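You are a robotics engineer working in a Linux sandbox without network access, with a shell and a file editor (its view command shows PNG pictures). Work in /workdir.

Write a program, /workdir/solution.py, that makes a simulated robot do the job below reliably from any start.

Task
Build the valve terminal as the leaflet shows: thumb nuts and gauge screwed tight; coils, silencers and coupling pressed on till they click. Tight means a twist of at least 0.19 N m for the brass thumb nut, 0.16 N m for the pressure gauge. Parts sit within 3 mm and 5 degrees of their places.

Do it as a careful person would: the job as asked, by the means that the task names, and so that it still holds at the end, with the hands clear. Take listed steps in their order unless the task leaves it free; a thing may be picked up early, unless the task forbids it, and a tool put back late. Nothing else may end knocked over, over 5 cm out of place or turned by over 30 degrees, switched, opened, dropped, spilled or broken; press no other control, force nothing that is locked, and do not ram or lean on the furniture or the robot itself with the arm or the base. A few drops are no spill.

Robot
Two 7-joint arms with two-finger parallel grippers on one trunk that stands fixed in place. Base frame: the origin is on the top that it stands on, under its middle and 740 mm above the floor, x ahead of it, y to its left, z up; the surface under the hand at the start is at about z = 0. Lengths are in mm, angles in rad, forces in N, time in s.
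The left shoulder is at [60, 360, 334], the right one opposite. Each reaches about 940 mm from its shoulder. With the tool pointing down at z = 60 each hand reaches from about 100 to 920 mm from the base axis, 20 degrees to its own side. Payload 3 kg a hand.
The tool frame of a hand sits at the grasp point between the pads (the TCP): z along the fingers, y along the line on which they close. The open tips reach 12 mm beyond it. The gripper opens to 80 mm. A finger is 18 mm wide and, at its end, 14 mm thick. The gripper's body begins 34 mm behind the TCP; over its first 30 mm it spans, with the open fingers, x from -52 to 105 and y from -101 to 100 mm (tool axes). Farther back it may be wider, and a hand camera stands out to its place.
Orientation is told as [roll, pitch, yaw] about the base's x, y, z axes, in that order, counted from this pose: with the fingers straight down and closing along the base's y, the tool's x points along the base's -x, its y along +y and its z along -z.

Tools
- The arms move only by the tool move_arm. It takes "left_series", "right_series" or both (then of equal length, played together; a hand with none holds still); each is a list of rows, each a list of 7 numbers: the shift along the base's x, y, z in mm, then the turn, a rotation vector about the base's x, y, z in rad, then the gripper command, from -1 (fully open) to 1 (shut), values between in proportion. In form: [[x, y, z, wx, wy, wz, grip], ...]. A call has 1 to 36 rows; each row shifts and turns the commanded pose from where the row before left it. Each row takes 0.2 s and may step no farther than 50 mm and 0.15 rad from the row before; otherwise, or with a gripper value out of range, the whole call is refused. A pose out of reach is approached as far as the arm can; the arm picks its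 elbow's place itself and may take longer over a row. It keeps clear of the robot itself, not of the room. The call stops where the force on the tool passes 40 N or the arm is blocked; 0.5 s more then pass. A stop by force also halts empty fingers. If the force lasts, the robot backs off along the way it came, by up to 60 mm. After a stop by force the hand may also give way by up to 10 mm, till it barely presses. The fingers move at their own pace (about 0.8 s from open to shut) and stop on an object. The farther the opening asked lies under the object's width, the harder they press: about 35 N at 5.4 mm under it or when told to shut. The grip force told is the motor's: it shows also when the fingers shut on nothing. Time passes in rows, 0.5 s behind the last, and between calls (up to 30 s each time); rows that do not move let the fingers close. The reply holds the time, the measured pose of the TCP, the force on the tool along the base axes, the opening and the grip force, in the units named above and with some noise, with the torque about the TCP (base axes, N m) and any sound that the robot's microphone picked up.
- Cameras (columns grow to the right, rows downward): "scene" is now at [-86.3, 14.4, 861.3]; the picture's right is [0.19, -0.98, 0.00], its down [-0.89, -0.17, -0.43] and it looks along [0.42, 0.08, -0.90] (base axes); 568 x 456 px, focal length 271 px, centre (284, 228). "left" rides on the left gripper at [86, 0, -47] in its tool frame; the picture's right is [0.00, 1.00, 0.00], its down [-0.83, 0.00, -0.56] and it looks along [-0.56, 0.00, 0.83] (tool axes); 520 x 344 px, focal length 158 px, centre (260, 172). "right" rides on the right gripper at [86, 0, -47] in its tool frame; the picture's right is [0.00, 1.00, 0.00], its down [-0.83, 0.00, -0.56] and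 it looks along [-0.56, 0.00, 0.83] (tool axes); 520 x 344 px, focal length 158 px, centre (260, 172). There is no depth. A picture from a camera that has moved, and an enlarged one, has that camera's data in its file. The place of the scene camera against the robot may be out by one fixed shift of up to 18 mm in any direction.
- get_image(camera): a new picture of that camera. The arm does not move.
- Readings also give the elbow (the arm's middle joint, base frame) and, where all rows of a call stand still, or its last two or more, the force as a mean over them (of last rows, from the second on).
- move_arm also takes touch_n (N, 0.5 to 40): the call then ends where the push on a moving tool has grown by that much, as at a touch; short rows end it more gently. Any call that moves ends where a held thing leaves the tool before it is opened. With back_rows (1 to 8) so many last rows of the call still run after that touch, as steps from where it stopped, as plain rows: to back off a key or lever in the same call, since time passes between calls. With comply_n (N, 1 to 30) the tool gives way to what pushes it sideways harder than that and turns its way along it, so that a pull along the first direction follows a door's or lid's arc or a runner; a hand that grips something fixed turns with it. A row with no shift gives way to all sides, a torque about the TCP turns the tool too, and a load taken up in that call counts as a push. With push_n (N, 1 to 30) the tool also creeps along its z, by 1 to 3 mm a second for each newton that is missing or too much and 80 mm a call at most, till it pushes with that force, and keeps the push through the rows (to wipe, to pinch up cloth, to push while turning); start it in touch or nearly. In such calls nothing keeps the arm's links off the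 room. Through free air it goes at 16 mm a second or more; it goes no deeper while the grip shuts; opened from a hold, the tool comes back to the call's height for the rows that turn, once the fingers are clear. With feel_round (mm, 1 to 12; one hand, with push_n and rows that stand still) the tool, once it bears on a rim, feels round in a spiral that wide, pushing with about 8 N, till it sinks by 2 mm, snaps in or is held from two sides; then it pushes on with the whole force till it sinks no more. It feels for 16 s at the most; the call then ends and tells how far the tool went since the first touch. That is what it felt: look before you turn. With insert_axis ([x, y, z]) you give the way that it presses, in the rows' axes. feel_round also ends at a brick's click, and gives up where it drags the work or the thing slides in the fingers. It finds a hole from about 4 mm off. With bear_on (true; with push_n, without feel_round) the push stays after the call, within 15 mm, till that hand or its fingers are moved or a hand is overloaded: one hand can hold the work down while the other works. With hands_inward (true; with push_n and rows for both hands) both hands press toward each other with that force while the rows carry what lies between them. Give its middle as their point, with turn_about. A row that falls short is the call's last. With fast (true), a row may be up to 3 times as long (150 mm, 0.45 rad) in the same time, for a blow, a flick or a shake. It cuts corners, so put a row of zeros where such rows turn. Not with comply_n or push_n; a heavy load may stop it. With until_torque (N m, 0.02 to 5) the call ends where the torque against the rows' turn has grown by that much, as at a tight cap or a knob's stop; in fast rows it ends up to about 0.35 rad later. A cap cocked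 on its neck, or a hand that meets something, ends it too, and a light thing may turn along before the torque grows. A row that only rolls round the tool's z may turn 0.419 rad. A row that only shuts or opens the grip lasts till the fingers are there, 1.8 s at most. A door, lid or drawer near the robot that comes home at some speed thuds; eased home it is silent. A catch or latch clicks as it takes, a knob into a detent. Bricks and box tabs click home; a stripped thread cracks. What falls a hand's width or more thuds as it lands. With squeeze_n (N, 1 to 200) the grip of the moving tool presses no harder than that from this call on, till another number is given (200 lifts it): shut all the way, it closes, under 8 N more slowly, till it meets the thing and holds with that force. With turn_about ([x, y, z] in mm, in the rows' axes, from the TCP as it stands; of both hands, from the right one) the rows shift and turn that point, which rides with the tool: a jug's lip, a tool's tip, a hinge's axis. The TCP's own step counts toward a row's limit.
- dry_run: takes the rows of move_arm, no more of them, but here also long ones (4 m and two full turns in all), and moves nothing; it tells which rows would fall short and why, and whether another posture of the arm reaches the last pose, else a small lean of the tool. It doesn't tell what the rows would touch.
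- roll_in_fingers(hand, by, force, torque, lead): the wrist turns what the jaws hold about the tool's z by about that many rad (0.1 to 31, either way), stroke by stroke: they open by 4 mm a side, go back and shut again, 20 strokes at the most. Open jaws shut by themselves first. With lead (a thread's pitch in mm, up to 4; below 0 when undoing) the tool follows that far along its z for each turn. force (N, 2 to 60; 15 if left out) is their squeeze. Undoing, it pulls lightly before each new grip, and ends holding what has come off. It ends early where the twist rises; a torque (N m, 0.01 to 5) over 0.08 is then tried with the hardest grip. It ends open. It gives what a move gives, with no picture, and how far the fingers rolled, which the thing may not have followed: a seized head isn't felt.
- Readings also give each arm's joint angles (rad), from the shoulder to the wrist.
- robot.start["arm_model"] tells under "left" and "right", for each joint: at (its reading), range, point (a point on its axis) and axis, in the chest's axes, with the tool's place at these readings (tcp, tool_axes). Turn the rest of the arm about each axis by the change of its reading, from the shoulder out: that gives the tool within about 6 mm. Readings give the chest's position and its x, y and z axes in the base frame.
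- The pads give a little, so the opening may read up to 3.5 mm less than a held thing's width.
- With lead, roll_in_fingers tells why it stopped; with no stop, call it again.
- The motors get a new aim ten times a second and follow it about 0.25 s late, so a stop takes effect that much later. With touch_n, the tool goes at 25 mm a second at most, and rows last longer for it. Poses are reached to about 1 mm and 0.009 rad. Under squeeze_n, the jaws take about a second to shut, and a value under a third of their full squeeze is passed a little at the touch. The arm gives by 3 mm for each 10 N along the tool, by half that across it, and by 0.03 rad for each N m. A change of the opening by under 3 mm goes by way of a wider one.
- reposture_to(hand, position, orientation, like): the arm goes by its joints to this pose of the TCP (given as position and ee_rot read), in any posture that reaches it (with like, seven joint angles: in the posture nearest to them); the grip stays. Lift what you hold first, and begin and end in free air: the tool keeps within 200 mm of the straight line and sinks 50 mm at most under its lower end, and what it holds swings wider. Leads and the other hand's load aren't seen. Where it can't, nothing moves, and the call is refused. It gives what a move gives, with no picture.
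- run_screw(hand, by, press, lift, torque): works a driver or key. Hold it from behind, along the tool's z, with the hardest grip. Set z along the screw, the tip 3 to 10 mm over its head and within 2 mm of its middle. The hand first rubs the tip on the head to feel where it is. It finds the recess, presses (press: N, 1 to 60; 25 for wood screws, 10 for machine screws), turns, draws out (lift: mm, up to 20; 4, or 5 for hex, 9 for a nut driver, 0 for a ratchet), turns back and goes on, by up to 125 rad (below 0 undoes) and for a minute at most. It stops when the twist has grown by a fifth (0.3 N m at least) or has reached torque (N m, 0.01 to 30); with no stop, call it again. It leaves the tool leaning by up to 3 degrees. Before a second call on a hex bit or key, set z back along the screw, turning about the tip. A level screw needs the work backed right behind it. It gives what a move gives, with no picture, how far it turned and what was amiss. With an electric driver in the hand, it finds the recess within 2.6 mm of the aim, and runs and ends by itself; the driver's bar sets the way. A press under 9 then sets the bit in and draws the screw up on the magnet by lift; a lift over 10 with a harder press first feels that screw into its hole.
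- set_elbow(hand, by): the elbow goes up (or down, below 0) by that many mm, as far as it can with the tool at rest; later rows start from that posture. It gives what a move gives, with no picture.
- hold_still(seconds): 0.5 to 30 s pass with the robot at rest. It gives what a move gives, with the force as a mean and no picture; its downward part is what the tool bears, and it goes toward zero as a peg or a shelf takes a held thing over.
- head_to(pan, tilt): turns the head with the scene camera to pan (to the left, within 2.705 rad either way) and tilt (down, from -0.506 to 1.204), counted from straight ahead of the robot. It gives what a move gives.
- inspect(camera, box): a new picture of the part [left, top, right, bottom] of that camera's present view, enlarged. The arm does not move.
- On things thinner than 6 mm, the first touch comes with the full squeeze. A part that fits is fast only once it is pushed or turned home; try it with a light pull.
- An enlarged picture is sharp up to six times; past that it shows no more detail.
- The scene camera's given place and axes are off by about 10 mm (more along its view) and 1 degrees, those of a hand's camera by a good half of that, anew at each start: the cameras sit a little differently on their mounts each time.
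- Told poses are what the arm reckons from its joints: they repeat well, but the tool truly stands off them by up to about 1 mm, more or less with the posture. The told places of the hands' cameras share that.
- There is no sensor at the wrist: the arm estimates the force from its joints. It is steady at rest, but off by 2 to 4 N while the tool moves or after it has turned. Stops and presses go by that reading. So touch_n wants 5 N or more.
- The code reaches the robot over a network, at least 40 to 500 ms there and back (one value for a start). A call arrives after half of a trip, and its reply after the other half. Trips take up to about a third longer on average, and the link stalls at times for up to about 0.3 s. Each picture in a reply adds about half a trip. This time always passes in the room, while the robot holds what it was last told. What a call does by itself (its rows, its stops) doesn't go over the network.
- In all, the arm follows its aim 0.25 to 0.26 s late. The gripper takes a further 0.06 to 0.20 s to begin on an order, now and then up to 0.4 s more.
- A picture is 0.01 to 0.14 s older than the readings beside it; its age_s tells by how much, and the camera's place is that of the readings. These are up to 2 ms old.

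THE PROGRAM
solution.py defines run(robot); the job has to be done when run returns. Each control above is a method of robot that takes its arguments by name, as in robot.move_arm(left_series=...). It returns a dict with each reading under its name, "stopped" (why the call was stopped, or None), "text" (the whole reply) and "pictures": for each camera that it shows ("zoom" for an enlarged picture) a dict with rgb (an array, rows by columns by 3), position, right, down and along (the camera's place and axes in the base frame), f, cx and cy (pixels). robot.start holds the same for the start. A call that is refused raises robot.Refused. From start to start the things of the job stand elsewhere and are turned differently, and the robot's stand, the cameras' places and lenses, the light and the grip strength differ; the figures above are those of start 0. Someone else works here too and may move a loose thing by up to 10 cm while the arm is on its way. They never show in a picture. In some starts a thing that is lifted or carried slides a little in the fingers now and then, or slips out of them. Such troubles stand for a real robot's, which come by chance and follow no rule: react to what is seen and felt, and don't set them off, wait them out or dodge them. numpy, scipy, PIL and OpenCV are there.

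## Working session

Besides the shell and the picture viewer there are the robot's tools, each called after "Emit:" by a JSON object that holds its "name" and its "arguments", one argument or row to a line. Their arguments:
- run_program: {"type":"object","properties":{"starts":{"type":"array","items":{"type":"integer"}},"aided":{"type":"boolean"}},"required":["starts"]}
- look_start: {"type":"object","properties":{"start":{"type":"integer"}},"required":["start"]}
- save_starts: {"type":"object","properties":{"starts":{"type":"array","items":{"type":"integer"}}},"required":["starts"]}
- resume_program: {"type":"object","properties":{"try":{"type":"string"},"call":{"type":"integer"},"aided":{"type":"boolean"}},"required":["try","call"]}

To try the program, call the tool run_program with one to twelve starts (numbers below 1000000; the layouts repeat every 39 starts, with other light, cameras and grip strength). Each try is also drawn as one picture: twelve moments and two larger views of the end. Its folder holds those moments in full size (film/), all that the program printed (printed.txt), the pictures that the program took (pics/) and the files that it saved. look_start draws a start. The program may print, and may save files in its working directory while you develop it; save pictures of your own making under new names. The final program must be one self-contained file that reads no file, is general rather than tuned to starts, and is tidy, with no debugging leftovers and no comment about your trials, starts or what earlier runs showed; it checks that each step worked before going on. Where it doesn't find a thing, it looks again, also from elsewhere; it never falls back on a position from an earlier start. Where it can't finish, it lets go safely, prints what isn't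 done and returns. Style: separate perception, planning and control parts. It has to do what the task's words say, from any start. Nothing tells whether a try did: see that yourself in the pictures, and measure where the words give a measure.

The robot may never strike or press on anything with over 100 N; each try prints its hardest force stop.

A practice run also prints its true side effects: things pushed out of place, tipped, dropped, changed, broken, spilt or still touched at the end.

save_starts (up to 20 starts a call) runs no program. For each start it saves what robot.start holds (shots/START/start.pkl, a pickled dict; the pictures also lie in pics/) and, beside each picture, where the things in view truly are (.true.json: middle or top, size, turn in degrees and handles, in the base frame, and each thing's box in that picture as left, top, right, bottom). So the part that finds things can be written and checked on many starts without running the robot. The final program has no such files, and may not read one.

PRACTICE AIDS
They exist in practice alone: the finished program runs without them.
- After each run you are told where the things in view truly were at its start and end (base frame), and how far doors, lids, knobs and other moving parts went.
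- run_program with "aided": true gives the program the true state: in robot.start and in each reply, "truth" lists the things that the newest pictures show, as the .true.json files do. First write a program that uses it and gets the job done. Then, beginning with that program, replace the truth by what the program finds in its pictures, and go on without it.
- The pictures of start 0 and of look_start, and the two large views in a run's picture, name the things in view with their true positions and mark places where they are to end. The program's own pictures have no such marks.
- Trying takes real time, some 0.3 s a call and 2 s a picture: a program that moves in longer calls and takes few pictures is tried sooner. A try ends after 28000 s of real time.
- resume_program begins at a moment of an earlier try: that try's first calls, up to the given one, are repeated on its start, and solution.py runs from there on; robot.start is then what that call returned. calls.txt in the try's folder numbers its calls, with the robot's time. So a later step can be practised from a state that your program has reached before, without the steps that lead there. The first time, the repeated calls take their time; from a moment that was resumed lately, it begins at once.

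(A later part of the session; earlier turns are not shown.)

```bash
cd /workdir && wc -l src/*.py && cat src/a_geometry.py src/b_things.py
```

```text
   176 src/a_geometry.py
   147 src/b_things.py
   508 src/c_perception.py
   553 src/d_planning.py
   195 src/e_control.py
   404 src/f_job.py
  1983 total
"""Builds the valve terminal as its leaflet shows.

The file goes from geometry and the models of the things, through perception, planning and control, to the job.
Lengths are in mm and angles in rad. A pose is a 4 x 4 matrix, in the robot's base frame unless told otherwise.
"""
import itertools
from collections import namedtuple

import cv2
import numpy as np
from numpy.linalg import inv, norm
from scipy.optimize import least_squares
from scipy.spatial import KDTree
from scipy.spatial.transform import Rotation

# ======================================================================================================================
# Geometry
# ======================================================================================================================

PI = np.pi
CORNERS = np.array(list(itertools.product((-1.0, 1.0), repeat=3)))
PALE, DARK, YELLOW, GREEN, RED, BLUE, ANY = range(7)

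# A box, or a cylinder along z, given by its middle and half sizes.
Solid = namedtuple("Solid", "round middle half colour")


def box(xs, ys, zs, colour=PALE):
    spans = np.array([xs, ys, zs], float)
    return Solid(False, spans.mean(1), np.ptp(spans, axis=1) / 2, colour)


def cylinder(radius, zs, colour=PALE, at=(0, 0)):
    return Solid(True, np.array([*at, np.mean(zs)]), np.array([radius, radius, np.ptp(zs) / 2]), colour)


def bevelled(radius, zs, colour, bevel, at=(0, 0)):
    """The two solids of a cylinder whose upper rim is bevelled."""
    return [cylinder(radius, (zs[0], zs[1] - bevel), colour, at), cylinder(radius - bevel, zs, colour, at)]


def disc(radius, z, colour, at=(0, 0)):
    return cylinder(radius, (z - 0.03, z + 0.03), colour, at)


def pose(position=(0, 0, 0), turn=(0, 0, 0)):
    matrix = np.eye(4)
    matrix[:3, :3] = cv2.Rodrigues(np.array(turn, float))[0]
    matrix[:3, 3] = position
    return matrix


def spin(angle):
    return pose(turn=(0, 0, angle))


def moved(frame, shift=(0, 0, 0), turn=(0, 0, 0), about=None):
    """The frame turned about a point (by default its own origin) and shifted, both in the outer axes."""
    about = frame[:3, 3] if about is None else np.asarray(about, float)
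    return pose(about + shift, turn) @ pose(-about) @ frame


def raised(frame, height):
    return moved(frame, (0, 0, height))


def carried(frame, points):
    return np.asarray(points, float) @ frame[:3, :3].T + frame[:3, 3]


def difference(start, end):
    """The shift and the rotation vector that lead from one pose to another."""
    return end[:3, 3] - start[:3, 3], Rotation.from_matrix(end[:3, :3] @ start[:3, :3].T).as_rotvec()


def between(start, end, step=45.0, swing=0.14):
    """Evenly spaced poses from start (left out) to end."""
    shift, turn = difference(start, end)
    count = int(np.ceil(max(norm(shift) / step, norm(turn) / swing, 1e-6)))
    return [moved(start, shift * k / count, turn * k / count) for k in range(1, count + 1)]


def wrapped(angle):
    return (angle + PI) % (2 * PI) - PI


def bearing(vector):
    return np.arctan2(vector[1], vector[0])


def level(angle):
    return np.array([np.cos(angle), np.sin(angle), 0.0])


def unit(vectors):
    return vectors / np.maximum(norm(vectors, axis=-1, keepdims=True), 1e-9)


def angle_between(a, b):
    return np.arccos(np.clip(np.dot(a, b), -1, 1))


def ramp(values, low, high):
    return np.clip((values - low) / (high - low), 0, 1)


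def cast(solids, eye, targets):
    """Casts rays from the eye through the targets: how far each gets (1 = its target) and which solid it meets."""
    rays = np.ascontiguousarray((targets - eye).T) + 1e-9
    inverse, flat = 1 / rays, rays[0] ** 2 + rays[1] ** 2
    reach, met = np.full(len(targets), np.inf), np.full(len(targets), -1)
    for index, solid in enumerate(solids):
        offset = solid.middle - eye
        middles = offset[:, None] * inverse
        halves = solid.half[:, None] * np.abs(inverse)
        if solid.round:
            middles[:2] = (offset[0] * rays[0] + offset[1] * rays[1]) / flat
            room = middles[0] ** 2 - (offset[:2] @ offset[:2] - solid.half[0] ** 2) / flat
            halves[:2] = np.sign(room) * np.sqrt(np.abs(room))
        enter = (middles - halves).max(0)
        hit = (enter < (middles + halves).min(0)) & (enter < reach) & (enter > 0)
        reach[hit], met[hit] = enter[hit], index
    return reach, met


def gaps(solids, points):
    """The distance of each point from the nearest of the solids; below zero inside of one."""
    points = np.ascontiguousarray(points.T)
    least = np.full(points.shape[1], np.inf)
    for solid in solids:
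        offset = np.abs(points - solid.middle[:, None])
        if solid.round:
            offset = np.stack([np.hypot(offset[0], offset[1]), offset[2]])
        offset -= solid.half[-len(offset):, None]
        least = np.minimum(least, norm(np.maximum(offset, 0), axis=0) + np.minimum(offset.max(0), 0))
    return least


def surface(solid, spacing):
    """Points spread over the surface of a solid."""
    axes = [np.linspace(-1, 1, 2 * int(np.ceil(half / spacing)) + 1) for half in solid.half]
    points = np.stack(np.meshgrid(*axes), -1).reshape(-1, 3)
    points = points[np.abs(points).max(1) == 1]
    if solid.round:
        points[:, :2] = unit(points[:, :2]) * np.abs(points[:, :2]).max(1, keepdims=True)
    return solid.middle + points * solid.half


def outline(solid, eye):
    """Points along the edges and the contour of a solid as the eye sees it, and the way that the lines run there."""
    points, ways = [], []

    def line(start, axis):
        count = int(min(solid.half[axis], 24))
        way = np.tile(np.eye(3)[axis], (count, 1))
        points.append(start + way * solid.half[axis] * np.linspace(-1, 1, count + 2)[1:-1, None])
        ways.append(way)

    sides = [(-half, half) if half > 0.1 else (0,) for half in solid.half]
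    if solid.round:
        radius, toward = solid.half[0], eye - solid.middle
        angles = np.linspace(0, 2 * PI, int(max(14, PI * radius)), endpoint=False)
        ring = np.stack([np.cos(angles), np.sin(angles), 0 * angles], 1)
        for z in sides[2]:
            points.append(radius * ring + (0, 0, z))
            ways.append(np.cross((0, 0, 1), ring))
        if norm(toward[:2]) > radius:
            for sign in (-1, 1):
                line(radius * level(bearing(toward) + sign * np.arccos(radius / norm(toward[:2]))), 2)
    else:
        for axis in range(3):
            for start in itertools.product(*[(0,) if k == axis else sides[k] for k in range(3)]):
                line(np.array(start), axis)
    return solid.middle + np.vstack(points), np.vstack(ways)


# ======================================================================================================================
# The things of the job
# ======================================================================================================================

class Kind:
    """A sort of thing. Its origin is the middle of its underside, and its length lies along x.

    period: the least turn about z after which it looks the same; 0 if it is round.
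    rests:  the ways in which it can lie on a level surface, as rotation vectors; the first is the usual one.
    """

    def __init__(self, name, solids, period, rests=((0, 0, 0),), spacing=5.0):
        self.name, self.solids, self.period = name, solids, period
        self.colours = np.array([solid.colour for solid in solids] + [ANY])
        self.points = np.vstack([surface(solid, spacing) for solid in solids if solid.half.min() > 0.1])
        low, high = self.points.min(0), self.points.max(0)
        self.middle, self.size = (low + high) / 2, high - low
        self.corners = self.middle + CORNERS * self.size / 2
        turns = [pose(turn=turn) for turn in rests]
        self.rests = [raised(turn, -carried(turn, self.points)[:, 2].min()) for turn in turns]


class Part(Kind):
    """A sort of part, and how it is handled.

    widths:   its width between the pads, for each of its axes along which they may close.
    zone:     the stretch of its height on which the pads hold.
    holds:    places of the grasp point (off its middle, over its underside) in a grasp from above, the best first.
    entry:    how far above its seat it meets the pins, studs or port that it goes on.
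    clicks:   whether it is pressed on till it clicks.
    thread:   how far it is screwed down; 0 if it has no thread.
    """

    def __init__(self, name, solids, period, rests, widths, zone, holds, entry, clicks=False, thread=0):
        super().__init__(name, solids, period, ((0, 0, 0), *rests))
        self.widths, self.zone, self.holds = widths, zone, holds
        self.entry, self.clicks, self.thread = entry, clicks, thread


class Thing:
    """A thing of some kind at some pose; match tells how well it agreed with a picture, from 0 to 1."""

    def __init__(self, kind, frame, match=1.0):
        self.kind, self.pose, self.match = kind, frame, match
        self.middle = carried(frame, kind.middle)

    def points(self):
        return carried(self.pose, self.kind.points)

    def tilt(self):
        return angle_between(self.pose[:3, 2], (0, 0, 1))


LYING, ON_LEFT, ON_RIGHT, UPSIDE_DOWN = (0, PI / 2, 0), (PI / 2, 0, 0), (-PI / 2, 0, 0), (0, PI, 0)

PLATE = Part("seal plate",
             [box((-28, 28), (-12, 12), (0, 4), GREEN)]
             + [disc(radius, 4, ANY, (x, 0)) for x, radius in ((-17, 4), (-8, 2.5), (0, 2.5), (8, 2.5), (17, 4))],
             PI, (), widths={0: 56, 1: 24}, zone=(0, 4), holds=((0, 9.5), (0, 13.2)), entry=12)
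VALVE = Part("solenoid valve",
             [box((-28, 28), (-12, 12), (0, 28)), box((-28.03, -27.97), (-9, 9), (5, 23), DARK)]
             + [box((-23, 23), (y - 0.03, y + 0.03), (6.7, 22.5), BLUE) for y in (-12, 12)]
             + [box((-14, 14), (y - 0.06, y + 0.06), (9.6, 19.5), ANY) for y in (-12, 12)]
             + bevelled(4.3, (28, 51), YELLOW, 1.3, (14, 0)),
             2 * PI, (ON_LEFT, ON_RIGHT), widths={0: 56, 1: 24}, zone=(0, 28), holds=((0, 22), (0, 30)), entry=8)
BLOCK = Part("blanking block",
             [box((-28, 28), (-12, 12), (0, 28), RED)] + [disc(4, 0, ANY, (x, 0)) for x in (-17, 17)],
             PI, (ON_LEFT, UPSIDE_DOWN), widths={0: 56, 1: 24}, zone=(0, 28), holds=((0, 22), (0, 30)), entry=8)
BAR = Part("clamp bar",
           [box((-120, 120), (-8, 8), (0, 8), BLUE)] + [disc(4, 8, ANY, (x, 0)) for x in (-108, 108)],
           PI, (), widths={1: 16}, zone=(0, 8), holds=[(x, 13.5) for x in (28, 60, -28, 95, -60, -95)], entry=20)
NUT = Part("thumb nut",
           [cylinder(7, (0, 5), YELLOW), *bevelled(12.35, (5, 15), YELLOW, 0.6), disc(3.2, 15, ANY), disc(3.2, 0, ANY)],
           0, (UPSIDE_DOWN, LYING), widths={1: 24.5}, zone=(5, 15), holds=((0, 15.5),), entry=12, thread=6)
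COIL = Part("valve coil",
            bevelled(12.3, (0, 22), DARK, 0.8) + bevelled(8, (22, 26.3), YELLOW, 0.7),
            0, (LYING, UPSIDE_DOWN), widths={1: 24.6}, zone=(0, 22), holds=((0, 18), (0, 23)), entry=23, clicks=True)
GAUGE = Part("pressure gauge",
             [cylinder(4.7, (0, 18), YELLOW), *bevelled(18, (18, 33), DARK, 1), disc(16, 33, PALE)],
             0, ((0, 0.93, 0), LYING, UPSIDE_DOWN), widths={1: 36}, zone=(18, 33), holds=((0, 36),), entry=6, thread=2)
COUPLING = Part("hose coupling",
                [cylinder(4.7, (0, 12)), cylinder(8.5, (12, 28), DARK), cylinder(7, (28, 31.5), BLUE),
                 cylinder(8.5, (31.5, 34), BLUE), disc(4, 34, ANY)],
                0, (LYING, UPSIDE_DOWN), widths={1: 17}, zone=(12, 34), holds=((0, 28), (0, 33)), entry=12, clicks=True)
SILENCER = Part("silencer",
                [cylinder(4.7, (0, 12), DARK), cylinder(9, (12, 17), DARK), *bevelled(8, (17, 45), PALE, 1)],
                0, (LYING,), widths={1: 16}, zone=(21, 45), holds=((0, 41),), entry=12, clicks=True)
PARTS = (PLATE, VALVE, BLOCK, BAR, NUT, COIL, GAUGE, COUPLING, SILENCER)

WORK_AREA = box((-400, 380), (-560, 555), (0, 60))  # in the manifold's frame
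STATIONS, STUDS, PORTS, MANIFOLD_TOP, RAIL_TOP = (66, 22, -22, -66), (108, -108), (90, 30, -30, -90), 28, 10
MANIFOLD = Kind("manifold",
                [box((-92, 36), (-124, 124), (0, 28))]
                + [box((x - 9, x + 9), (-140, 140), (0, 5)) for x in (-78, 20)]
                + [cylinder(3, (28, 40), at=(x, y)) for x in (-17, 17) for y in STATIONS]
                + [cylinder(3, (28, 80), at=(-16, y)) for y in STUDS]
                + [disc(3, 28, DARK, (x, y)) for x in (-8, 0, 8) for y in STATIONS]
                + [disc(6, 28, ANY, (-68, y)) for y in PORTS], 2 * PI, spacing=7)

# Things that are not part of the terminal: they are told from the parts and kept clear of.
HOLDER = Kind("holder", [box((-100, 100), (-18, 18), (0, 15), DARK)], PI, spacing=7)
CAP = Kind("cylinder cap", [cylinder(20, (0, 14), BLUE), disc(5, 14, ANY)], 0)
RAIL = Kind("rail under a plate", [box((-14, 14), (-38, 38), (0, RAIL_TOP))], PI)
SURROUNDINGS = Kind("wall and boards of the neighbouring benches",
                    [box((420, 421), (-900, 900), (0, 600)), box((170, 420), (545, 1100), (0, 275)),
                     box((170, 420), (-1200, -650), (0, 275))], 2 * PI, spacing=20)
CLUTTER = Kind("unknown thing", [cylinder(9, (0, 25), ANY)], 0)
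LEAFLET = Kind("leaflet",
               [box((0, 297), (-212, 212), (-25, 0), ANY), box((50, 59.5), (-154.5, -51.5), (-0.03, 0.03), BLUE)]
               + [box(xs, ys, (-0.03, 0.03), RED) for xs, ys in (((59.5, 78.5), (-121.5, -108.5)),
                                                                 ((66, 73), (79, 89)), ((51, 60), (83, 95)))]
               + [disc(6.7, 0, YELLOW, (54.5, y)) for y in (-45, -161)]
               + [disc(4.6, 0, YELLOW, at) for at in ((60, 55), (81.5, 141), (70.5, -68), (70.5, -91), (70.5, -138.5))],
               2 * PI, ((0, -1.082, 0),), spacing=14)

# The leaflet's steps in their order: each part and its seat in the manifold's frame.
Step = namedtuple("Step", "part seat")
STEPS = ([Step(PLATE, pose((0, y, 28))) for y in STATIONS]
         + [Step(part, pose((0, y, 32))) for part, y in zip((VALVE, VALVE, BLOCK, VALVE), STATIONS)]
         + [Step(BAR, pose((-16, 0, 60), (0, 0, PI / 2)))]
         + [Step(NUT, pose((-16, y, 68))) for y in STUDS]
         + [Step(COIL, pose((14, STATIONS[k], 60))) for k in (0, 1, 3)]
         + [Step(GAUGE, pose((-68, PORTS[2], 22))), Step(COUPLING, pose((-68, PORTS[1], 16)))]
         + [Step(SILENCER, pose((-68, PORTS[k], 16))) for k in (0, 3)])
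TIGHT = {NUT: 0.19, GAUGE: 0.16}
THREAD_PITCH = 1.0

# The gripper in its tool frame.
TIP = 12.0
HAND_BODY = [box((-23, 23), (-101, 101), (-100, -34)), box((-52, 0), (-16, 16), (-100, -45)),
             box((0, 105), (-17, 17), (-90, -62)), box((68, 98), (-17, 17), (-70, -43)),
             cylinder(48, (-260, -100))]


def fingers(opening):
    inner = opening / 2
    return [box((-width, width), (side * inner, side * (inner + thickness)), zs)
            for side in (-1, 1) for width, thickness, zs in ((9, 14, (-8, TIP)), (10, 20, (-20, -8)),
                                                             (11, 27, (-36, -20)))]



def finger_corners(opening):
    return np.vstack([solid.middle + CORNERS * solid.half for solid in fingers(opening)])


OPEN_FINGERS = finger_corners(80)
```

```bash
cd /workdir && cat src/d_planning.py
```

```text
# ======================================================================================================================
# Planning
# ======================================================================================================================

SIDES = {"right": -1, "left": 1}
SHOULDERS = {side: np.array([60.0, 360 * sign, 334]) for side, sign in SIDES.items()}
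JOINT_LOW = np.array([-2.862, -1.728, -2.862, 0.47, -2.862, -0.576, -3.648])
JOINT_HIGH = np.array([2.862, 1.728, 2.862, 3.0, 2.862, 3.124, 2.077])
UPPER_ARM, FOREARM, WRIST = np.array([82.5, 0, 316]), np.array([-82.5, 0, 384]), np.array([-88.0, 0, 207])
# The robot's columns and its mast: place, height, true radius, and the distance that the robot keeps from each.
PILLARS = (((60, -360), 420, 74, 108), ((60, 360), 420, 74, 108), ((0, 0), 420, 36, 42))
CLEAR_HEIGHT = 102.0  # above everything on the manifold and round it
STAGING_HEIGHT = CLEAR_HEIGHT + 55  # the tool may sink while the arm changes its posture
TURNINGS = ((0, 1), (0.4, 1), (0, 0.6))  # the shares of a way during which the tool may turn
PUT_ON, RUN_DOWN, TIGHTEN = "put on", "run down", "tighten"


def agenda():
    """The work in its order. One nut alone would lever the bar up, so it is tightened only when both are down."""
    first_nut, second_nut = (step for step in STEPS if step.part is NUT)
    for step in STEPS:
        yield PUT_ON, step
        if step is first_nut:
            yield RUN_DOWN, step
        elif step.part.thread:
            yield from ((TIGHTEN, each) for each in ((step, first_nut, step) if step is second_nut else (step,)))


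def tool_pose(position, heading, lean=0.0):
    """The tool pointing down, its camera looking toward the heading; with a lean its body goes that way."""
    return pose(position, (0, 0, heading)) @ pose(turn=(0, lean + PI, 0))


def heading_of(tool):
    return bearing(tool[:3, 1]) - PI / 2


def about(axis, angles):
    """Rotation matrices about y (axis 1) or z (axis 2)."""
    first, second = (axis + 1) % 3, (axis + 2) % 3
    matrix = np.zeros((*np.shape(angles), 3, 3))
    matrix[..., axis, axis] = 1
    matrix[..., first, first] = matrix[..., second, second] = np.cos(angles)
    matrix[..., second, first] = np.sin(angles)
    matrix[..., first, second] = -matrix[..., second, first]
    return matrix


def rod(start, end, radius):
    """A cylinder between two points, as solids and their pose."""
    way = unit(end - start)
    turn = unit(np.cross((0, 0, 1), way) + 1e-7) * angle_between(way, (0, 0, 1))
    return [cylinder(radius, (0, norm(end - start)))], pose(start, turn)


MAST_SCREENS = [rod(np.zeros(3), np.array([-200.0, 0, 700]), 30),
                ([box((-70, 68), (-32, 32), (0, 200)), cylinder(60, (0, 20))], pose())]


class Kinematics:
    """The links of one arm. The left one is the right one's mirror image."""

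    def __init__(self, side):
        self.side, self.shoulder = side, SHOULDERS[side]
        self.mirror = np.diag([1.0, -SIDES[side], 1])

    def chain(self, joints):
        """The tool's pose, and a point on each joint's axis and that axis."""
        turns = list(itertools.accumulate((about(2 - k % 2, angle) for k, angle in enumerate(joints)), np.matmul))
        elbow = self.shoulder + self.mirror @ turns[2] @ UPPER_ARM
        wrist = elbow + self.mirror @ turns[3] @ FOREARM
        tool = pose(wrist + self.mirror @ turns[5] @ WRIST)
        tool[:3, :3] = self.mirror @ turns[6] @ self.mirror
        axes = np.array([turn[:, 2 - k % 2] for k, turn in enumerate(turns)]) @ self.mirror * self.mirror[1, 1]
        return tool, np.array([self.shoulder] * 3 + [elbow, wrist, wrist, tool[:3, 3]]), axes

    def screens(self, joints):
        """The links as they stand in a camera's way."""
        tool, points, axes = self.chain(joints)
        shoulder, elbow, wrist = points[2:5]
        foot = shoulder * (1, 1, 0)
        return [rod(foot, shoulder, 76), ([box((-160, 25), (-92, 92), (0, 12))], pose(foot)),
                rod(shoulder - 135 * axes[1], shoulder + 135 * axes[1], 66), rod(shoulder, elbow, 90),
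                rod(elbow - 115 * axes[3], elbow + 115 * axes[3], 66), rod(elbow, wrist, 95),
                rod(wrist, carried(tool, (0, 0, -207)), 70)]

    def postures(self, tool):
        """Joint angles that give a pose, and how awkward each posture is; the easiest first."""
        last = np.arange(JOINT_LOW[6], JOINT_HIGH[6], 0.04)
        hand = self.mirror @ tool[:3, :3] @ self.mirror @ about(2, -last)
        wrist = self.mirror @ (tool[:3, 3] - self.shoulder) - hand @ WRIST
        upper, fore = norm(UPPER_ARM), norm(FOREARM)
        bends = np.arctan2(UPPER_ARM[0], UPPER_ARM[2]) - np.arctan2(FOREARM[0], FOREARM[2])
        found = []
        with np.errstate(invalid="ignore"):
            q4 = np.arccos((np.sum(wrist ** 2, 1) - upper ** 2 - fore ** 2) / (2 * upper * fore)) + bends
            in_forearm, in_hand = FOREARM + about(1, -q4) @ UPPER_ARM, np.einsum("nij,ni->nj", hand, wrist)
            spread = np.arccos(in_forearm[:, 2] / np.hypot(in_hand[:, 0], in_hand[:, 2]))
            for wrist_sign in (1, -1):
                q6 = wrapped(wrist_sign * spread - np.arctan2(in_hand[:, 0], in_hand[:, 2]))
                q5 = wrapped(bearing(in_forearm.T) - bearing(np.einsum("nij,nj->in", about(1, q6), in_hand)))
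                arm = hand @ about(1, -q6) @ about(2, -q5) @ about(1, -q4)
                for sign in (1, -1):
                    found.append(np.c_[bearing(sign * arm[:, :, 2].T), sign * np.arccos(arm[:, 2, 2]),
                                       np.arctan2(sign * arm[:, 2, 1], -sign * arm[:, 2, 0]), q4, q5, q6, last,
                                       arm[:, 2] @ UPPER_ARM, wrist[:, 2]])
            joints, elbow_up, wrist_up = np.split(np.vstack(found), (7, 8), axis=1)
            room = np.minimum(joints - JOINT_LOW, JOINT_HIGH - joints)
            costs = (2 * np.maximum(0.5 - room, 0).sum(1) + np.abs(joints) @ (0.05, 0, 0.2, 0, 0.5, 0, 0.1)
                     + np.maximum(150 - elbow_up[:, 0], 0) / 60 + 3 * np.maximum(1.2 - joints[:, 3], 0))
            usable = np.flatnonzero((room.min(1) > 0.08) & (elbow_up[:, 0] > -40) & (wrist_up[:, 0] > -200))
        order = usable[np.argsort(costs[usable])]
        return joints[order], costs[order]

    def strain(self, tool):
        """How awkward the easiest posture is at a pose, and how near it comes to the other arm."""
        crowding = max(340 - norm(tool[:2, 3] - self.shoulder[:2] * (1, -1)), 0) / 20
        return min(self.postures(tool)[1], default=np.inf) + crowding

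    def solve(self, joints, goal):
        """The posture that gives a pose with the least motion of the joints. None if the arm falls short."""
        low, high = JOINT_LOW + 0.02, JOINT_HIGH - 0.02
        for _ in range(8):
            tool, points, axes = self.chain(joints)
            shift, turn = difference(tool, goal)
            miss = np.r_[shift / 300, turn]
            if norm(miss) < 0.005:
                return joints
            slopes, free = np.vstack([np.cross(axes, tool[:3, 3] - points).T / 300, axes.T]), np.ones(7, bool)
            for _ in range(2):
                step = (slopes * free).T @ np.linalg.solve(slopes * free @ slopes.T + 1e-3 * np.eye(6), miss)
                free &= ((joints > low) | (step > 0)) & ((joints < high) | (step < 0))
            joints = np.clip(joints + step / max(1, np.abs(step).max() / 0.15), low, high)
        return None

    def trace(self, joints, tools, load, then=()):
        """The poses as the arm can follow them, and go straight on through those that come then. None if it can't.

        Near its column the elbow and the wrist come to their stops. The tool is leaned as far as it takes to spare
        them, without hanging lower for it, except at the poses that come then.
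        """
        stages, lean, traced = [(tool, 0.6) for tool in tools], 0.0, []
        for start, end in zip([tools[-1], *then], then):
            stages += [(tool, 0.6) for tool in between(start, end)[:-1]] + [(end, 0)]
        for tool, give in stages:
            axis, spare = self.chain(joints)[2][5], 0.09 if give else 0.04
            for lean in np.arange(max(lean - 0.12, 0), give, 0.06) if give else (0,):
                goal = lifted(moved(tool, turn=lean * axis), load, lowest(tool, load)) if lean else tool
                found = self.solve(joints, goal)
                if found is not None and min(JOINT_HIGH[3] - found[3], found[5] - JOINT_LOW[5]) > spare:
                    break
            else:
                return None
            joints = found
            traced.append(goal)
        return traced

    def sweep(self, start, end):
        """The poses of the tool while the joints go evenly from one posture to another."""
        return [self.chain(joints)[0] for joints in np.linspace(start, end, 16)]

    def polar(self, tool):
        """Radius and bearing of the tool about the arm's column."""
        offset = tool[:2, 3] - self.shoulder[:2]
        return norm(offset), bearing(offset)

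    def place(self, radius, azimuth, z):
        return self.shoulder * (1, 1, 0) + radius * level(azimuth) + (0, 0, z)


class Room:
    """What the hand has to keep clear of: the table, the robot's pillars and the given things."""

    HAND_POINTS = np.vstack([surface(solid, 25) for solid in HAND_BODY])

    def __init__(self, things):
        self.points = np.vstack([thing.points() for thing in things] + [np.zeros((0, 3))])

    def near(self, point, radius, above=-1.0):
        room = Room([])
        room.points = self.points[(norm(self.points[:, :2] - point[:2], axis=1) < radius) & (self.points[:, 2] > above)]
        return room

    def gap(self, solids, frame):
        """The distance of solids from the things, counted up to 30 mm."""
        points = carried(inv(frame), self.points)
        low = np.min([solid.middle - solid.half for solid in solids], 0) - 30
        high = np.max([solid.middle + solid.half for solid in solids], 0) + 30
        return gaps(solids, points[((points > low) & (points < high)).all(1)]).min(initial=30.0)

    def clearance(self, tool, opening, load=None):
        """The distance of the hand, and of the load that it holds, from the things.

        It is below zero also where they are in the table or too near the robot.
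        """
        body = carried(tool, self.HAND_POINTS)
        rest = carried(tool, finger_corners(opening))
        if min(body[:, 2].min() - 2, rest[:, 2].min()) < 0.7:
            return -1.0
        clearance = self.gap(HAND_BODY + fingers(opening), tool)
        if load:
            rest = np.vstack([rest, carried(tool, load.points()[::7])])
            clearance = min(clearance, self.gap(load.kind.solids, tool @ load.pose))
        for place, height, radius, berth in PILLARS:
            for points, least in ((body, berth), (rest, radius)):
                if ((norm(points[:, :2] - place, axis=1) < least) & (points[:, 2] < height)).any():
                    return -1.0
        return clearance

    def is_free(self, tools, opening, load, margin=8.0):
        return all(self.near(tool[:3, 3], 330, 60).clearance(tool, opening, load) > margin for tool in tools)


def lowest(tool, load):
    return carried(tool, np.vstack([Room.HAND_POINTS, OPEN_FINGERS] + ([load.points()] if load else [])))[:, 2].min()


def lifted(tool, load=None, height=CLEAR_HEIGHT):
    """The pose straight above at which the hand and its load hang no lower than a height."""
    return raised(tool, max(height - lowest(tool, load), 0))


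def through(start, tools, step=45.0):
    """Closely spaced poses on the straight ways from the start through some poses."""
    return [each for a, b in zip([start, *tools], tools) for each in between(a, b, step)]


def route(arm, start, goal, turn, bulge=0.0, rise=0.0, turning=(0, 1)):
    """Poses that swing round the arm's column from start to goal while the tool turns about the vertical.

    The way bulges outward and rises by so much in its middle; the tool turns during the given share of it.
    """
    (first, begin), (last, end) = arm.polar(start), arm.polar(goal)
    leaning = difference(start, moved(goal, turn=(0, 0, -turn)))[1]
    length = np.hypot((end - begin) * max(first, last), last - first) + abs(goal[2, 3] - start[2, 3])
    count = int(max((length + 3 * abs(bulge) + 3 * rise) / 45,
                    (abs(turn) + norm(leaning)) / 0.14 / (turning[1] - turning[0]))) + 1
    tools = []
    for share in np.arange(1, count + 1) / count:
        hump, turned = min(3 * share, 1, 3 - 3 * share), ramp(share, *turning)
        tool = spin(turn * turned) @ pose(turn=leaning * turned) @ start
        tool[:3, 3] = arm.place(first + (last - first) * share + bulge * hump, begin + (end - begin) * share,
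                                start[2, 3] + (goal[2, 3] - start[2, 3]) * share + rise * hump)
        tools.append(tool)
    return tools


def routes(arm, joints, start, goal, then, room, opening, load):
    """Free ways to the goal that the arm can follow from its posture, each with the way on through what comes then."""
    shortest = wrapped(heading_of(goal) - heading_of(start))
    for turn in (shortest, shortest - np.copysign(2 * PI, shortest)):
        failures = 0
        for rise, bulge, turning in itertools.product((0, 130), (0, -70, 70, -150, 150), TURNINGS):
            tools = route(arm, start, goal, turn, bulge, rise, turning)
            if room.is_free(tools[:-1], opening, load):
                traced = arm.trace(joints, tools, load, then)
                if traced and room.is_free([b for a, b in zip(tools[:-1], traced) if a is not b], opening, load, 4):
                    yield traced[:len(tools)], traced[len(tools):]
                if (failures := failures + 1) == 6:
                    break


def drawn_in(arm, tool, radius):
    """The tool shifted toward the arm's column till it is within a radius of it."""
    present, azimuth = arm.polar(tool)
    return moved(tool, min(radius - present, 0) * level(azimuth))


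def staging_pose(arm, like, azimuth, load, swung):
    """A pose high over the table in which the arm can change its posture, with the wrist as usual or swung round."""
    heading = heading_of(like) + azimuth - arm.polar(like)[1]
    tool = tool_pose(arm.place(300 if swung else 350, azimuth, 0), azimuth, -0.36 * swung)
    return lifted(tool @ spin(azimuth - heading), load, STAGING_HEIGHT)


def stagings(arm, goal, load):
    """Poses near the goal in which the arm can change its posture, each with one that it can take there.

    Within some 320 mm of its column the arm can point the tool down only with the wrist swung round.
    """
    outward, wrists = SIDES[arm.side], (0, 2.5, -2.5) if arm.polar(goal)[0] > 320 else (2.5, -2.5, 0)
    for aside, turn, wrist in itertools.product((0, 0.6, -0.6), (0, 2.1, -2.1), wrists):
        azimuth = outward * np.clip(outward * arm.polar(goal)[1] + aside, -0.95, 2)
        staging = staging_pose(arm, moved(goal, turn=(0, 0, turn)), azimuth, load, bool(wrist))
        postures = arm.postures(staging)[0]
        for joints in postures[np.abs(postures[:, 4] - wrist) < 0.5][:1]:
            yield staging, joints


# A way to hold a thing: the tool's pose, the width between the pads, the thing in the tool's frame, and its cost.
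Grasp = namedtuple("Grasp", "tool width load cost")
# A pose of the tool at which it takes or leaves a thing, the opening of the fingers there, and the cost of both.
Visit = namedtuple("Visit", "cost tool opening")


def as_held(thing, tool):
    """The thing in the tool's frame. A round thing's own turn tells nothing, so its y is laid along the tool's."""
    frame = inv(tool) @ thing.pose
    if thing.kind.period == 0:
        frame = frame @ spin(bearing(frame[1, :2]) - PI / 2)
    return Thing(thing.kind, frame, thing.match)


def squared(load):
    """The load as the closing pads leave it: midway between them, and square to them."""
    across = max((sign * load.pose[:3, axis] for axis in (0, 1) for sign in (-1, 1)), key=lambda way: way[1])
    frame = moved(load.pose, turn=np.cross(across, (0, 1, 0)), about=(0, 0, 0))
    return Thing(load.kind, moved(frame, (0, -frame[1, 3], 0)), load.match)


def skew(load):
    """The angle by which the tool leans against the axis of its load."""
    return angle_between(load.pose[:3, 2], (0, 0, -1))


def grasps(thing, leans):
    """Ways to take a thing with the pads closing level, and with the tool leaning by the given angles."""
    part, upright = thing.kind, thing.tilt() < 0.3
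    if part.period:
        ways = [(bearing(thing.pose[:3, axis]), width) for axis, width in part.widths.items()
                if abs(thing.pose[2, axis]) < 0.5]
    else:
        bearings = np.arange(12) * PI / 12 if abs(thing.pose[2, 2]) > 0.99 else [bearing(thing.pose[:3, 2]) + PI / 2]
        ways = [(way, part.widths[1]) for way in bearings]
    core = carried(thing.pose, (0, 0, np.mean(part.zone)))
    floor = max(thing.points()[:, 2].min(), 0)
    top = carried(thing.pose, [(0, 0, z) for z in part.zone])[:, 2].max() + (8 if part.period and not upright else 0)
    for (way, width), side, lean in itertools.product(ways, (-1, 1), leans):
        tool = tool_pose(core, way + side * PI / 2, lean)
        if upright and lean == 0:
            tools = [moved(tool, carried(thing.pose, (0, 0, hold)) - core) @ pose((along, 0, 0))
                     for along, hold in part.holds]
        else:
            tool = moved(tool, -3 * tool[:3, 2])
            tip = carried(tool, finger_corners(width))[:, 2].min()
            lift = max(floor + 1.2 - tip, 4 - carried(tool, Room.HAND_POINTS)[:, 2].min(), 0)
            tools = [raised(tool, lift)] if tip + lift < top - 2.5 else []
        for rank, tool in enumerate(tools):
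            if gaps(HAND_BODY, carried(inv(tool), thing.points())).min() > 3:
                yield Grasp(tool, width, as_held(thing, tool), 1.2 * rank + 30 * abs(lean) / np.ptp(part.zone))


def visit(room, tool, width, plays):
    """How the hand best stands at a pose, with one of the given plays between each pad and the thing."""
    best = Visit(np.inf, tool, width)
    for play in plays:
        clearance = room.clearance(tool, width + 2 * play)
        cost = max(10 - clearance, 0) ** 2 / 8 + (plays[0] - play) / 3
        if clearance > 1.0 and cost < best.cost:
            best = Visit(cost, tool, width + 2 * play)
        if clearance > 10:
            break
    return best


def seatings(room, seat, grasp):
    """The ways in which the hand can stand with its load on the seat, or on the beginning of its thread."""
    part, slant = grasp.load.kind, skew(grasp.load)
    if slant > (1.1 if part.clicks or part.thread else 0.3):
        return []
    room = room.near(seat[:3, 3], 300, above=MANIFOLD_TOP + 1 if slant < 0.3 else -1.0)
    return [visit(room, raised(seat, part.thread) @ spin(angle) @ inv(grasp.load.pose), grasp.width, (4, 2.5))
            for angle in np.arange(0, 2 * PI - 0.01, part.period or PI / 8)]


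def restings(grasp, rest):
    """Poses of the tool, over the origin, in which it sets its load down in a way of resting, or all but does."""
    load, hand = grasp.load, np.vstack([Room.HAND_POINTS, finger_corners(grasp.width)])
    for twist in (0, PI)[:1 if load.kind.period > PI else 2]:
        exact = rest @ spin(twist) @ inv(load.pose)
        lean = np.arctan2(exact[2, 0], -exact[2, 2])
        if abs(exact[2, 1]) > 0.1:
            continue
        for short in (0, 0.07, 0.14, 0.21):
            tool = exact @ pose(turn=(0, np.sign(lean) * short, 0))
            tool = raised(tool, 0.3 - carried(tool, load.points())[:, 2].min())
            lift = max(1 - carried(tool, hand)[:, 2].min(), 3 - carried(tool, Room.HAND_POINTS)[:, 2].min(), 0)
            if lift < 3:
                yield moved(tool, (*-carried(tool, load.middle)[:2], lift))
                break


def lookouts(arm, point, heading, room):
    """Poses from which the hand's camera looks at a point on the table, the handiest first."""
    options = []
    for way, (back, height) in itertools.product(np.arange(12) * PI / 6, ((20, 150), (110, 170), (200, 220))):
        tool = tool_pose((*(point - back * level(way))[:2], height), way)
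        cost = arm.strain(tool) + 0.5 * abs(wrapped(way - heading)) + back / 70
        eye = carried(tool, (86, 0, -47))
        sight = eye + np.linspace(0, 0.8, 12)[:, None] * (point - eye)
        if cost < np.inf and all(norm(sight[:, :2] - pillar[0], axis=1).min() > pillar[2] + 15 for pillar in PILLARS):
            options.append((cost, tool))
    for cost, tool in sorted(options, key=lambda option: option[0]):
        if room.is_free([tool], 80, None, margin=20):
            yield cost, tool


def blind_spot(unseen, manifold):
    """The middle of the largest patch among the unseen spots on which a part could stand. None if there is none."""
    for place, _, radius, _ in PILLARS:
        unseen = unseen[norm(unseen[:, :2] - place, axis=1) > radius + 15]
    if not len(unseen):
        return None
    company = KDTree(unseen).query_ball_point(unseen, 100, return_length=True)
    best = np.argmax(company * np.exp(-norm(unseen - manifold[:3, 3], axis=1) / 300))
    return unseen[best] if company[best] > 2 else None


def calibration_poses(arm, manifold):
    """Poses that differ in place, height and heading, and in which the hand's camera sees the manifold."""
    radius, azimuth = arm.polar(manifold)
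    middle = arm.place(np.clip(radius, 350, 640), azimuth, 0)
    return [tool_pose(middle + carried(spin(azimuth), offset), azimuth + turn)
            for offset, turn in (((0, 70, 210), -0.3), ((20, 50, 130), -0.9), ((-10, 0, 125), 0),
                                 ((20, -50, 130), 0.9), ((0, -70, 210), 0.3))]


def parking_pose(side):
    """Out at the side and back, where the arm is least in the way of the other arm and of the scene camera."""
    azimuth = 2.3 * SIDES[side]
    return tool_pose(Kinematics(side).place(460, azimuth, 320), azimuth)


# A way to get a thing: with which arm, how the hand stands for it, and either its grasp or by how much it is dragged.
Plan = namedtuple("Plan", "cost side thing pick grasp drag", defaults=[None] * 5)
# A way to turn a part on its seat: with which arm, from which pose of the tool, with which opening, by which angle.
Stroke = namedtuple("Stroke", "cost side tool opening angle")


class Planner:
    """Chooses how things are taken and left. It shuns the poses at which something has gone wrong before."""

    LEANS = (0.3, -0.3, 0.6, -0.52, 0.78, 0.88, 0.98)
    DETOUR = 9.0  # the cost of setting a thing down and taking it anew

    def __init__(self, bench):
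        self.bench, self.setbacks = bench, []
        self.arms = {side: Kinematics(side) for side in bench.frames}

    def room(self, without=None):
        return Room([thing for thing in self.bench.things() if thing is not without])

    def misgiving(self, side, tool):
        offsets = [difference(other, tool) for each, other in self.setbacks if each == side]
        return 2 * sum(norm(shift) < 20 and norm(turn) < 0.45 for shift, turn in offsets) ** 2

    def easiest(self, side, visits):
        """The visit that suits an arm best, with the arm's strain in its cost."""
        best = Visit(np.inf, None, None)
        for each in sorted(visits, key=lambda each: each.cost):
            if each.cost >= best.cost:
                break
            cost = each.cost + self.arms[side].strain(each.tool) + self.misgiving(side, each.tool)
            if cost < best.cost:
                best = each._replace(cost=cost)
        return best

    def seating(self, side, step, grasp):
        return self.easiest(side, seatings(self.room(), self.bench.seat(step, side), grasp))

    def stroke(self, step, busy):
        """The best way to turn the part of a step about its thread. None if there is none."""
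        part, strokes, notch = step.part, [], PI / 16
        room = self.room(without=self.bench.on_seat(step))
        for (side, arm), play in itertools.product(self.arms.items(), (4, 2.5)):
            place, opening = carried(self.bench.seat(step, side), (0, 0, part.holds[0][1])), part.widths[1] + 2 * play
            near, tools = room.near(place, 300, MANIFOLD_TOP + 1), [tool_pose(place, k * notch) for k in range(32)]
            barred = np.array([k * notch for k, tool in enumerate(tools) if near.clearance(tool, opening) < 1.5])
            for middle in tools:
                for joints, strain in itertools.islice(zip(*arm.postures(middle)), 1):
                    free = np.abs(wrapped(barred - heading_of(middle))).min(initial=PI) - notch
                    half = min(free, joints[6] - JOINT_LOW[6] - 0.4, JOINT_HIGH[6] - joints[6] - 0.4, 2.2)
                    if half > 0.15:
                        start = moved(middle, turn=(0, 0, half))
                        cost = strain + part.thread / half - play / 3 + (side != busy) + self.misgiving(side, start)
                        strokes.append(Stroke(cost, side, start, opening, 2 * half))
        return min(strokes, key=lambda stroke: stroke.cost, default=None)

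    def clearings(self, side):
        """Free places on the table that suit both this arm and the one nearest to the manifold, the best first."""
        spots = self.bench.spots[self.bench.seen]
        others = np.vstack([self.room().points[::3], self.bench.spots[~self.bench.seen]])
        costs = np.maximum(110 - KDTree(others[:, :2]).query(spots[:, :2])[0], 0) / 12
        for each in (side, next(iter(self.arms))):
            costs += np.maximum(np.abs(norm(spots[:, :2] - SHOULDERS[each][:2], axis=1) - 480) - 100, 0) / 50
        costs += np.maximum(170 - spots[:, 0], 0) / 10
        chosen = []
        for spot in spots[np.argsort(costs)[:150]]:
            if all(norm(spot - other) > 60 for other in chosen):
                chosen.append(spot)
        return chosen[:4]

    def resting(self, side, grasp):
        """How the hand best sets its load down in a free place, as nearly upright as it can."""
        room, visits = self.room(), []
        for spot in self.clearings(side):
            near = room.near(spot, 300)
            for rest in grasp.load.kind.rests:
                for tool, angle in itertools.product(restings(grasp, rest), np.arange(8) * PI / 4):
                    each = visit(near, pose(spot, (0, 0, angle)) @ tool, grasp.width, (8,))
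                    visits.append(each._replace(cost=each.cost + 6 * angle_between(rest[:3, 2], (0, 0, 1))))
        return self.easiest(side, visits)

    def picks(self, things, leans, busy):
        """The ways to take up one of the things, the cheapest first. Changing from the busy arm costs something."""
        plans = []
        for thing in things:
            room = self.room(without=thing).near(thing.middle, 320)
            for grasp in grasps(thing, leans):
                pick = visit(room, grasp.tool, grasp.width, (9, 5, 2.5))
                cost = 3 * (1 - thing.match) + grasp.cost
                plans += [Plan(cost + self.easiest(side, [pick]).cost + 1.5 * (side != busy), side, thing, pick, grasp)
                          for side in self.arms]
        return sorted(plans, key=lambda plan: plan.cost)

    def plan(self, step, things, busy):
        """The best way to take up one of the things: to seat it, else to set it down better. None if there is none."""
        best, endings = Plan(np.inf), {}
        for leans in ((0,), self.LEANS):
            for plan in self.picks(things, leans, busy):
                if plan.cost >= best.cost:
                    break
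                key = (plan.side, plan.thing.kind, *np.round(plan.grasp.load.pose.ravel(), 1))
                if key not in endings:
                    cost = self.seating(plan.side, step, plan.grasp).cost if plan.thing.kind is step.part else np.inf
                    endings[key] = cost if cost < np.inf else self.DETOUR + self.resting(plan.side, plan.grasp).cost
                cost = plan.cost + endings[key] + 3 * skew(plan.grasp.load)
                if cost < best.cost:
                    best = plan._replace(cost=cost)
            if best.cost < self.DETOUR:
                break
        return best if best.thing else None



    def drag(self, things):
        """The best way to drag a flat thing under the fingertips to where it can be taken. None if there is none."""
        plans = []
        for thing, side in itertools.product([thing for thing in things if thing.kind in (BAR, PLATE)], (-1, 1)):
            room, part = self.room(without=thing).near(thing.middle, 400), thing.kind
            tool = tool_pose(thing.middle + (0, 0, part.size[2] / 2 + TIP), bearing(thing.pose[:3, 0]) + side * PI / 2)
            pick, margin = Visit(0, tool, min(part.size[0] - 30, 40)), min(room.gap(part.solids, thing.pose), 5) - 0.5
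            for way in map(level, np.arange(12) * PI / 6):
                for length in range(0, 130, 8):
                    there = Thing(part, moved(thing.pose, length * way))
                    if room.gap(part.solids, there.pose) < margin or room.clearance(moved(tool, length * way),
                                                                                    pick.opening) < 1.5:
                        break
                    cost = length / 30 + min(visit(room, each.tool, each.width, (9, 5)).cost + each.cost
                                             for each in grasps(there, (0,)))
                    plans += [Plan(cost + self.easiest(side, [pick]).cost, side, thing, pick, drag=length * way)
                              for side in self.arms if cost < np.inf]
        return min([plan for plan in plans if plan.cost < np.inf], key=lambda plan: plan.cost, default=None)
```

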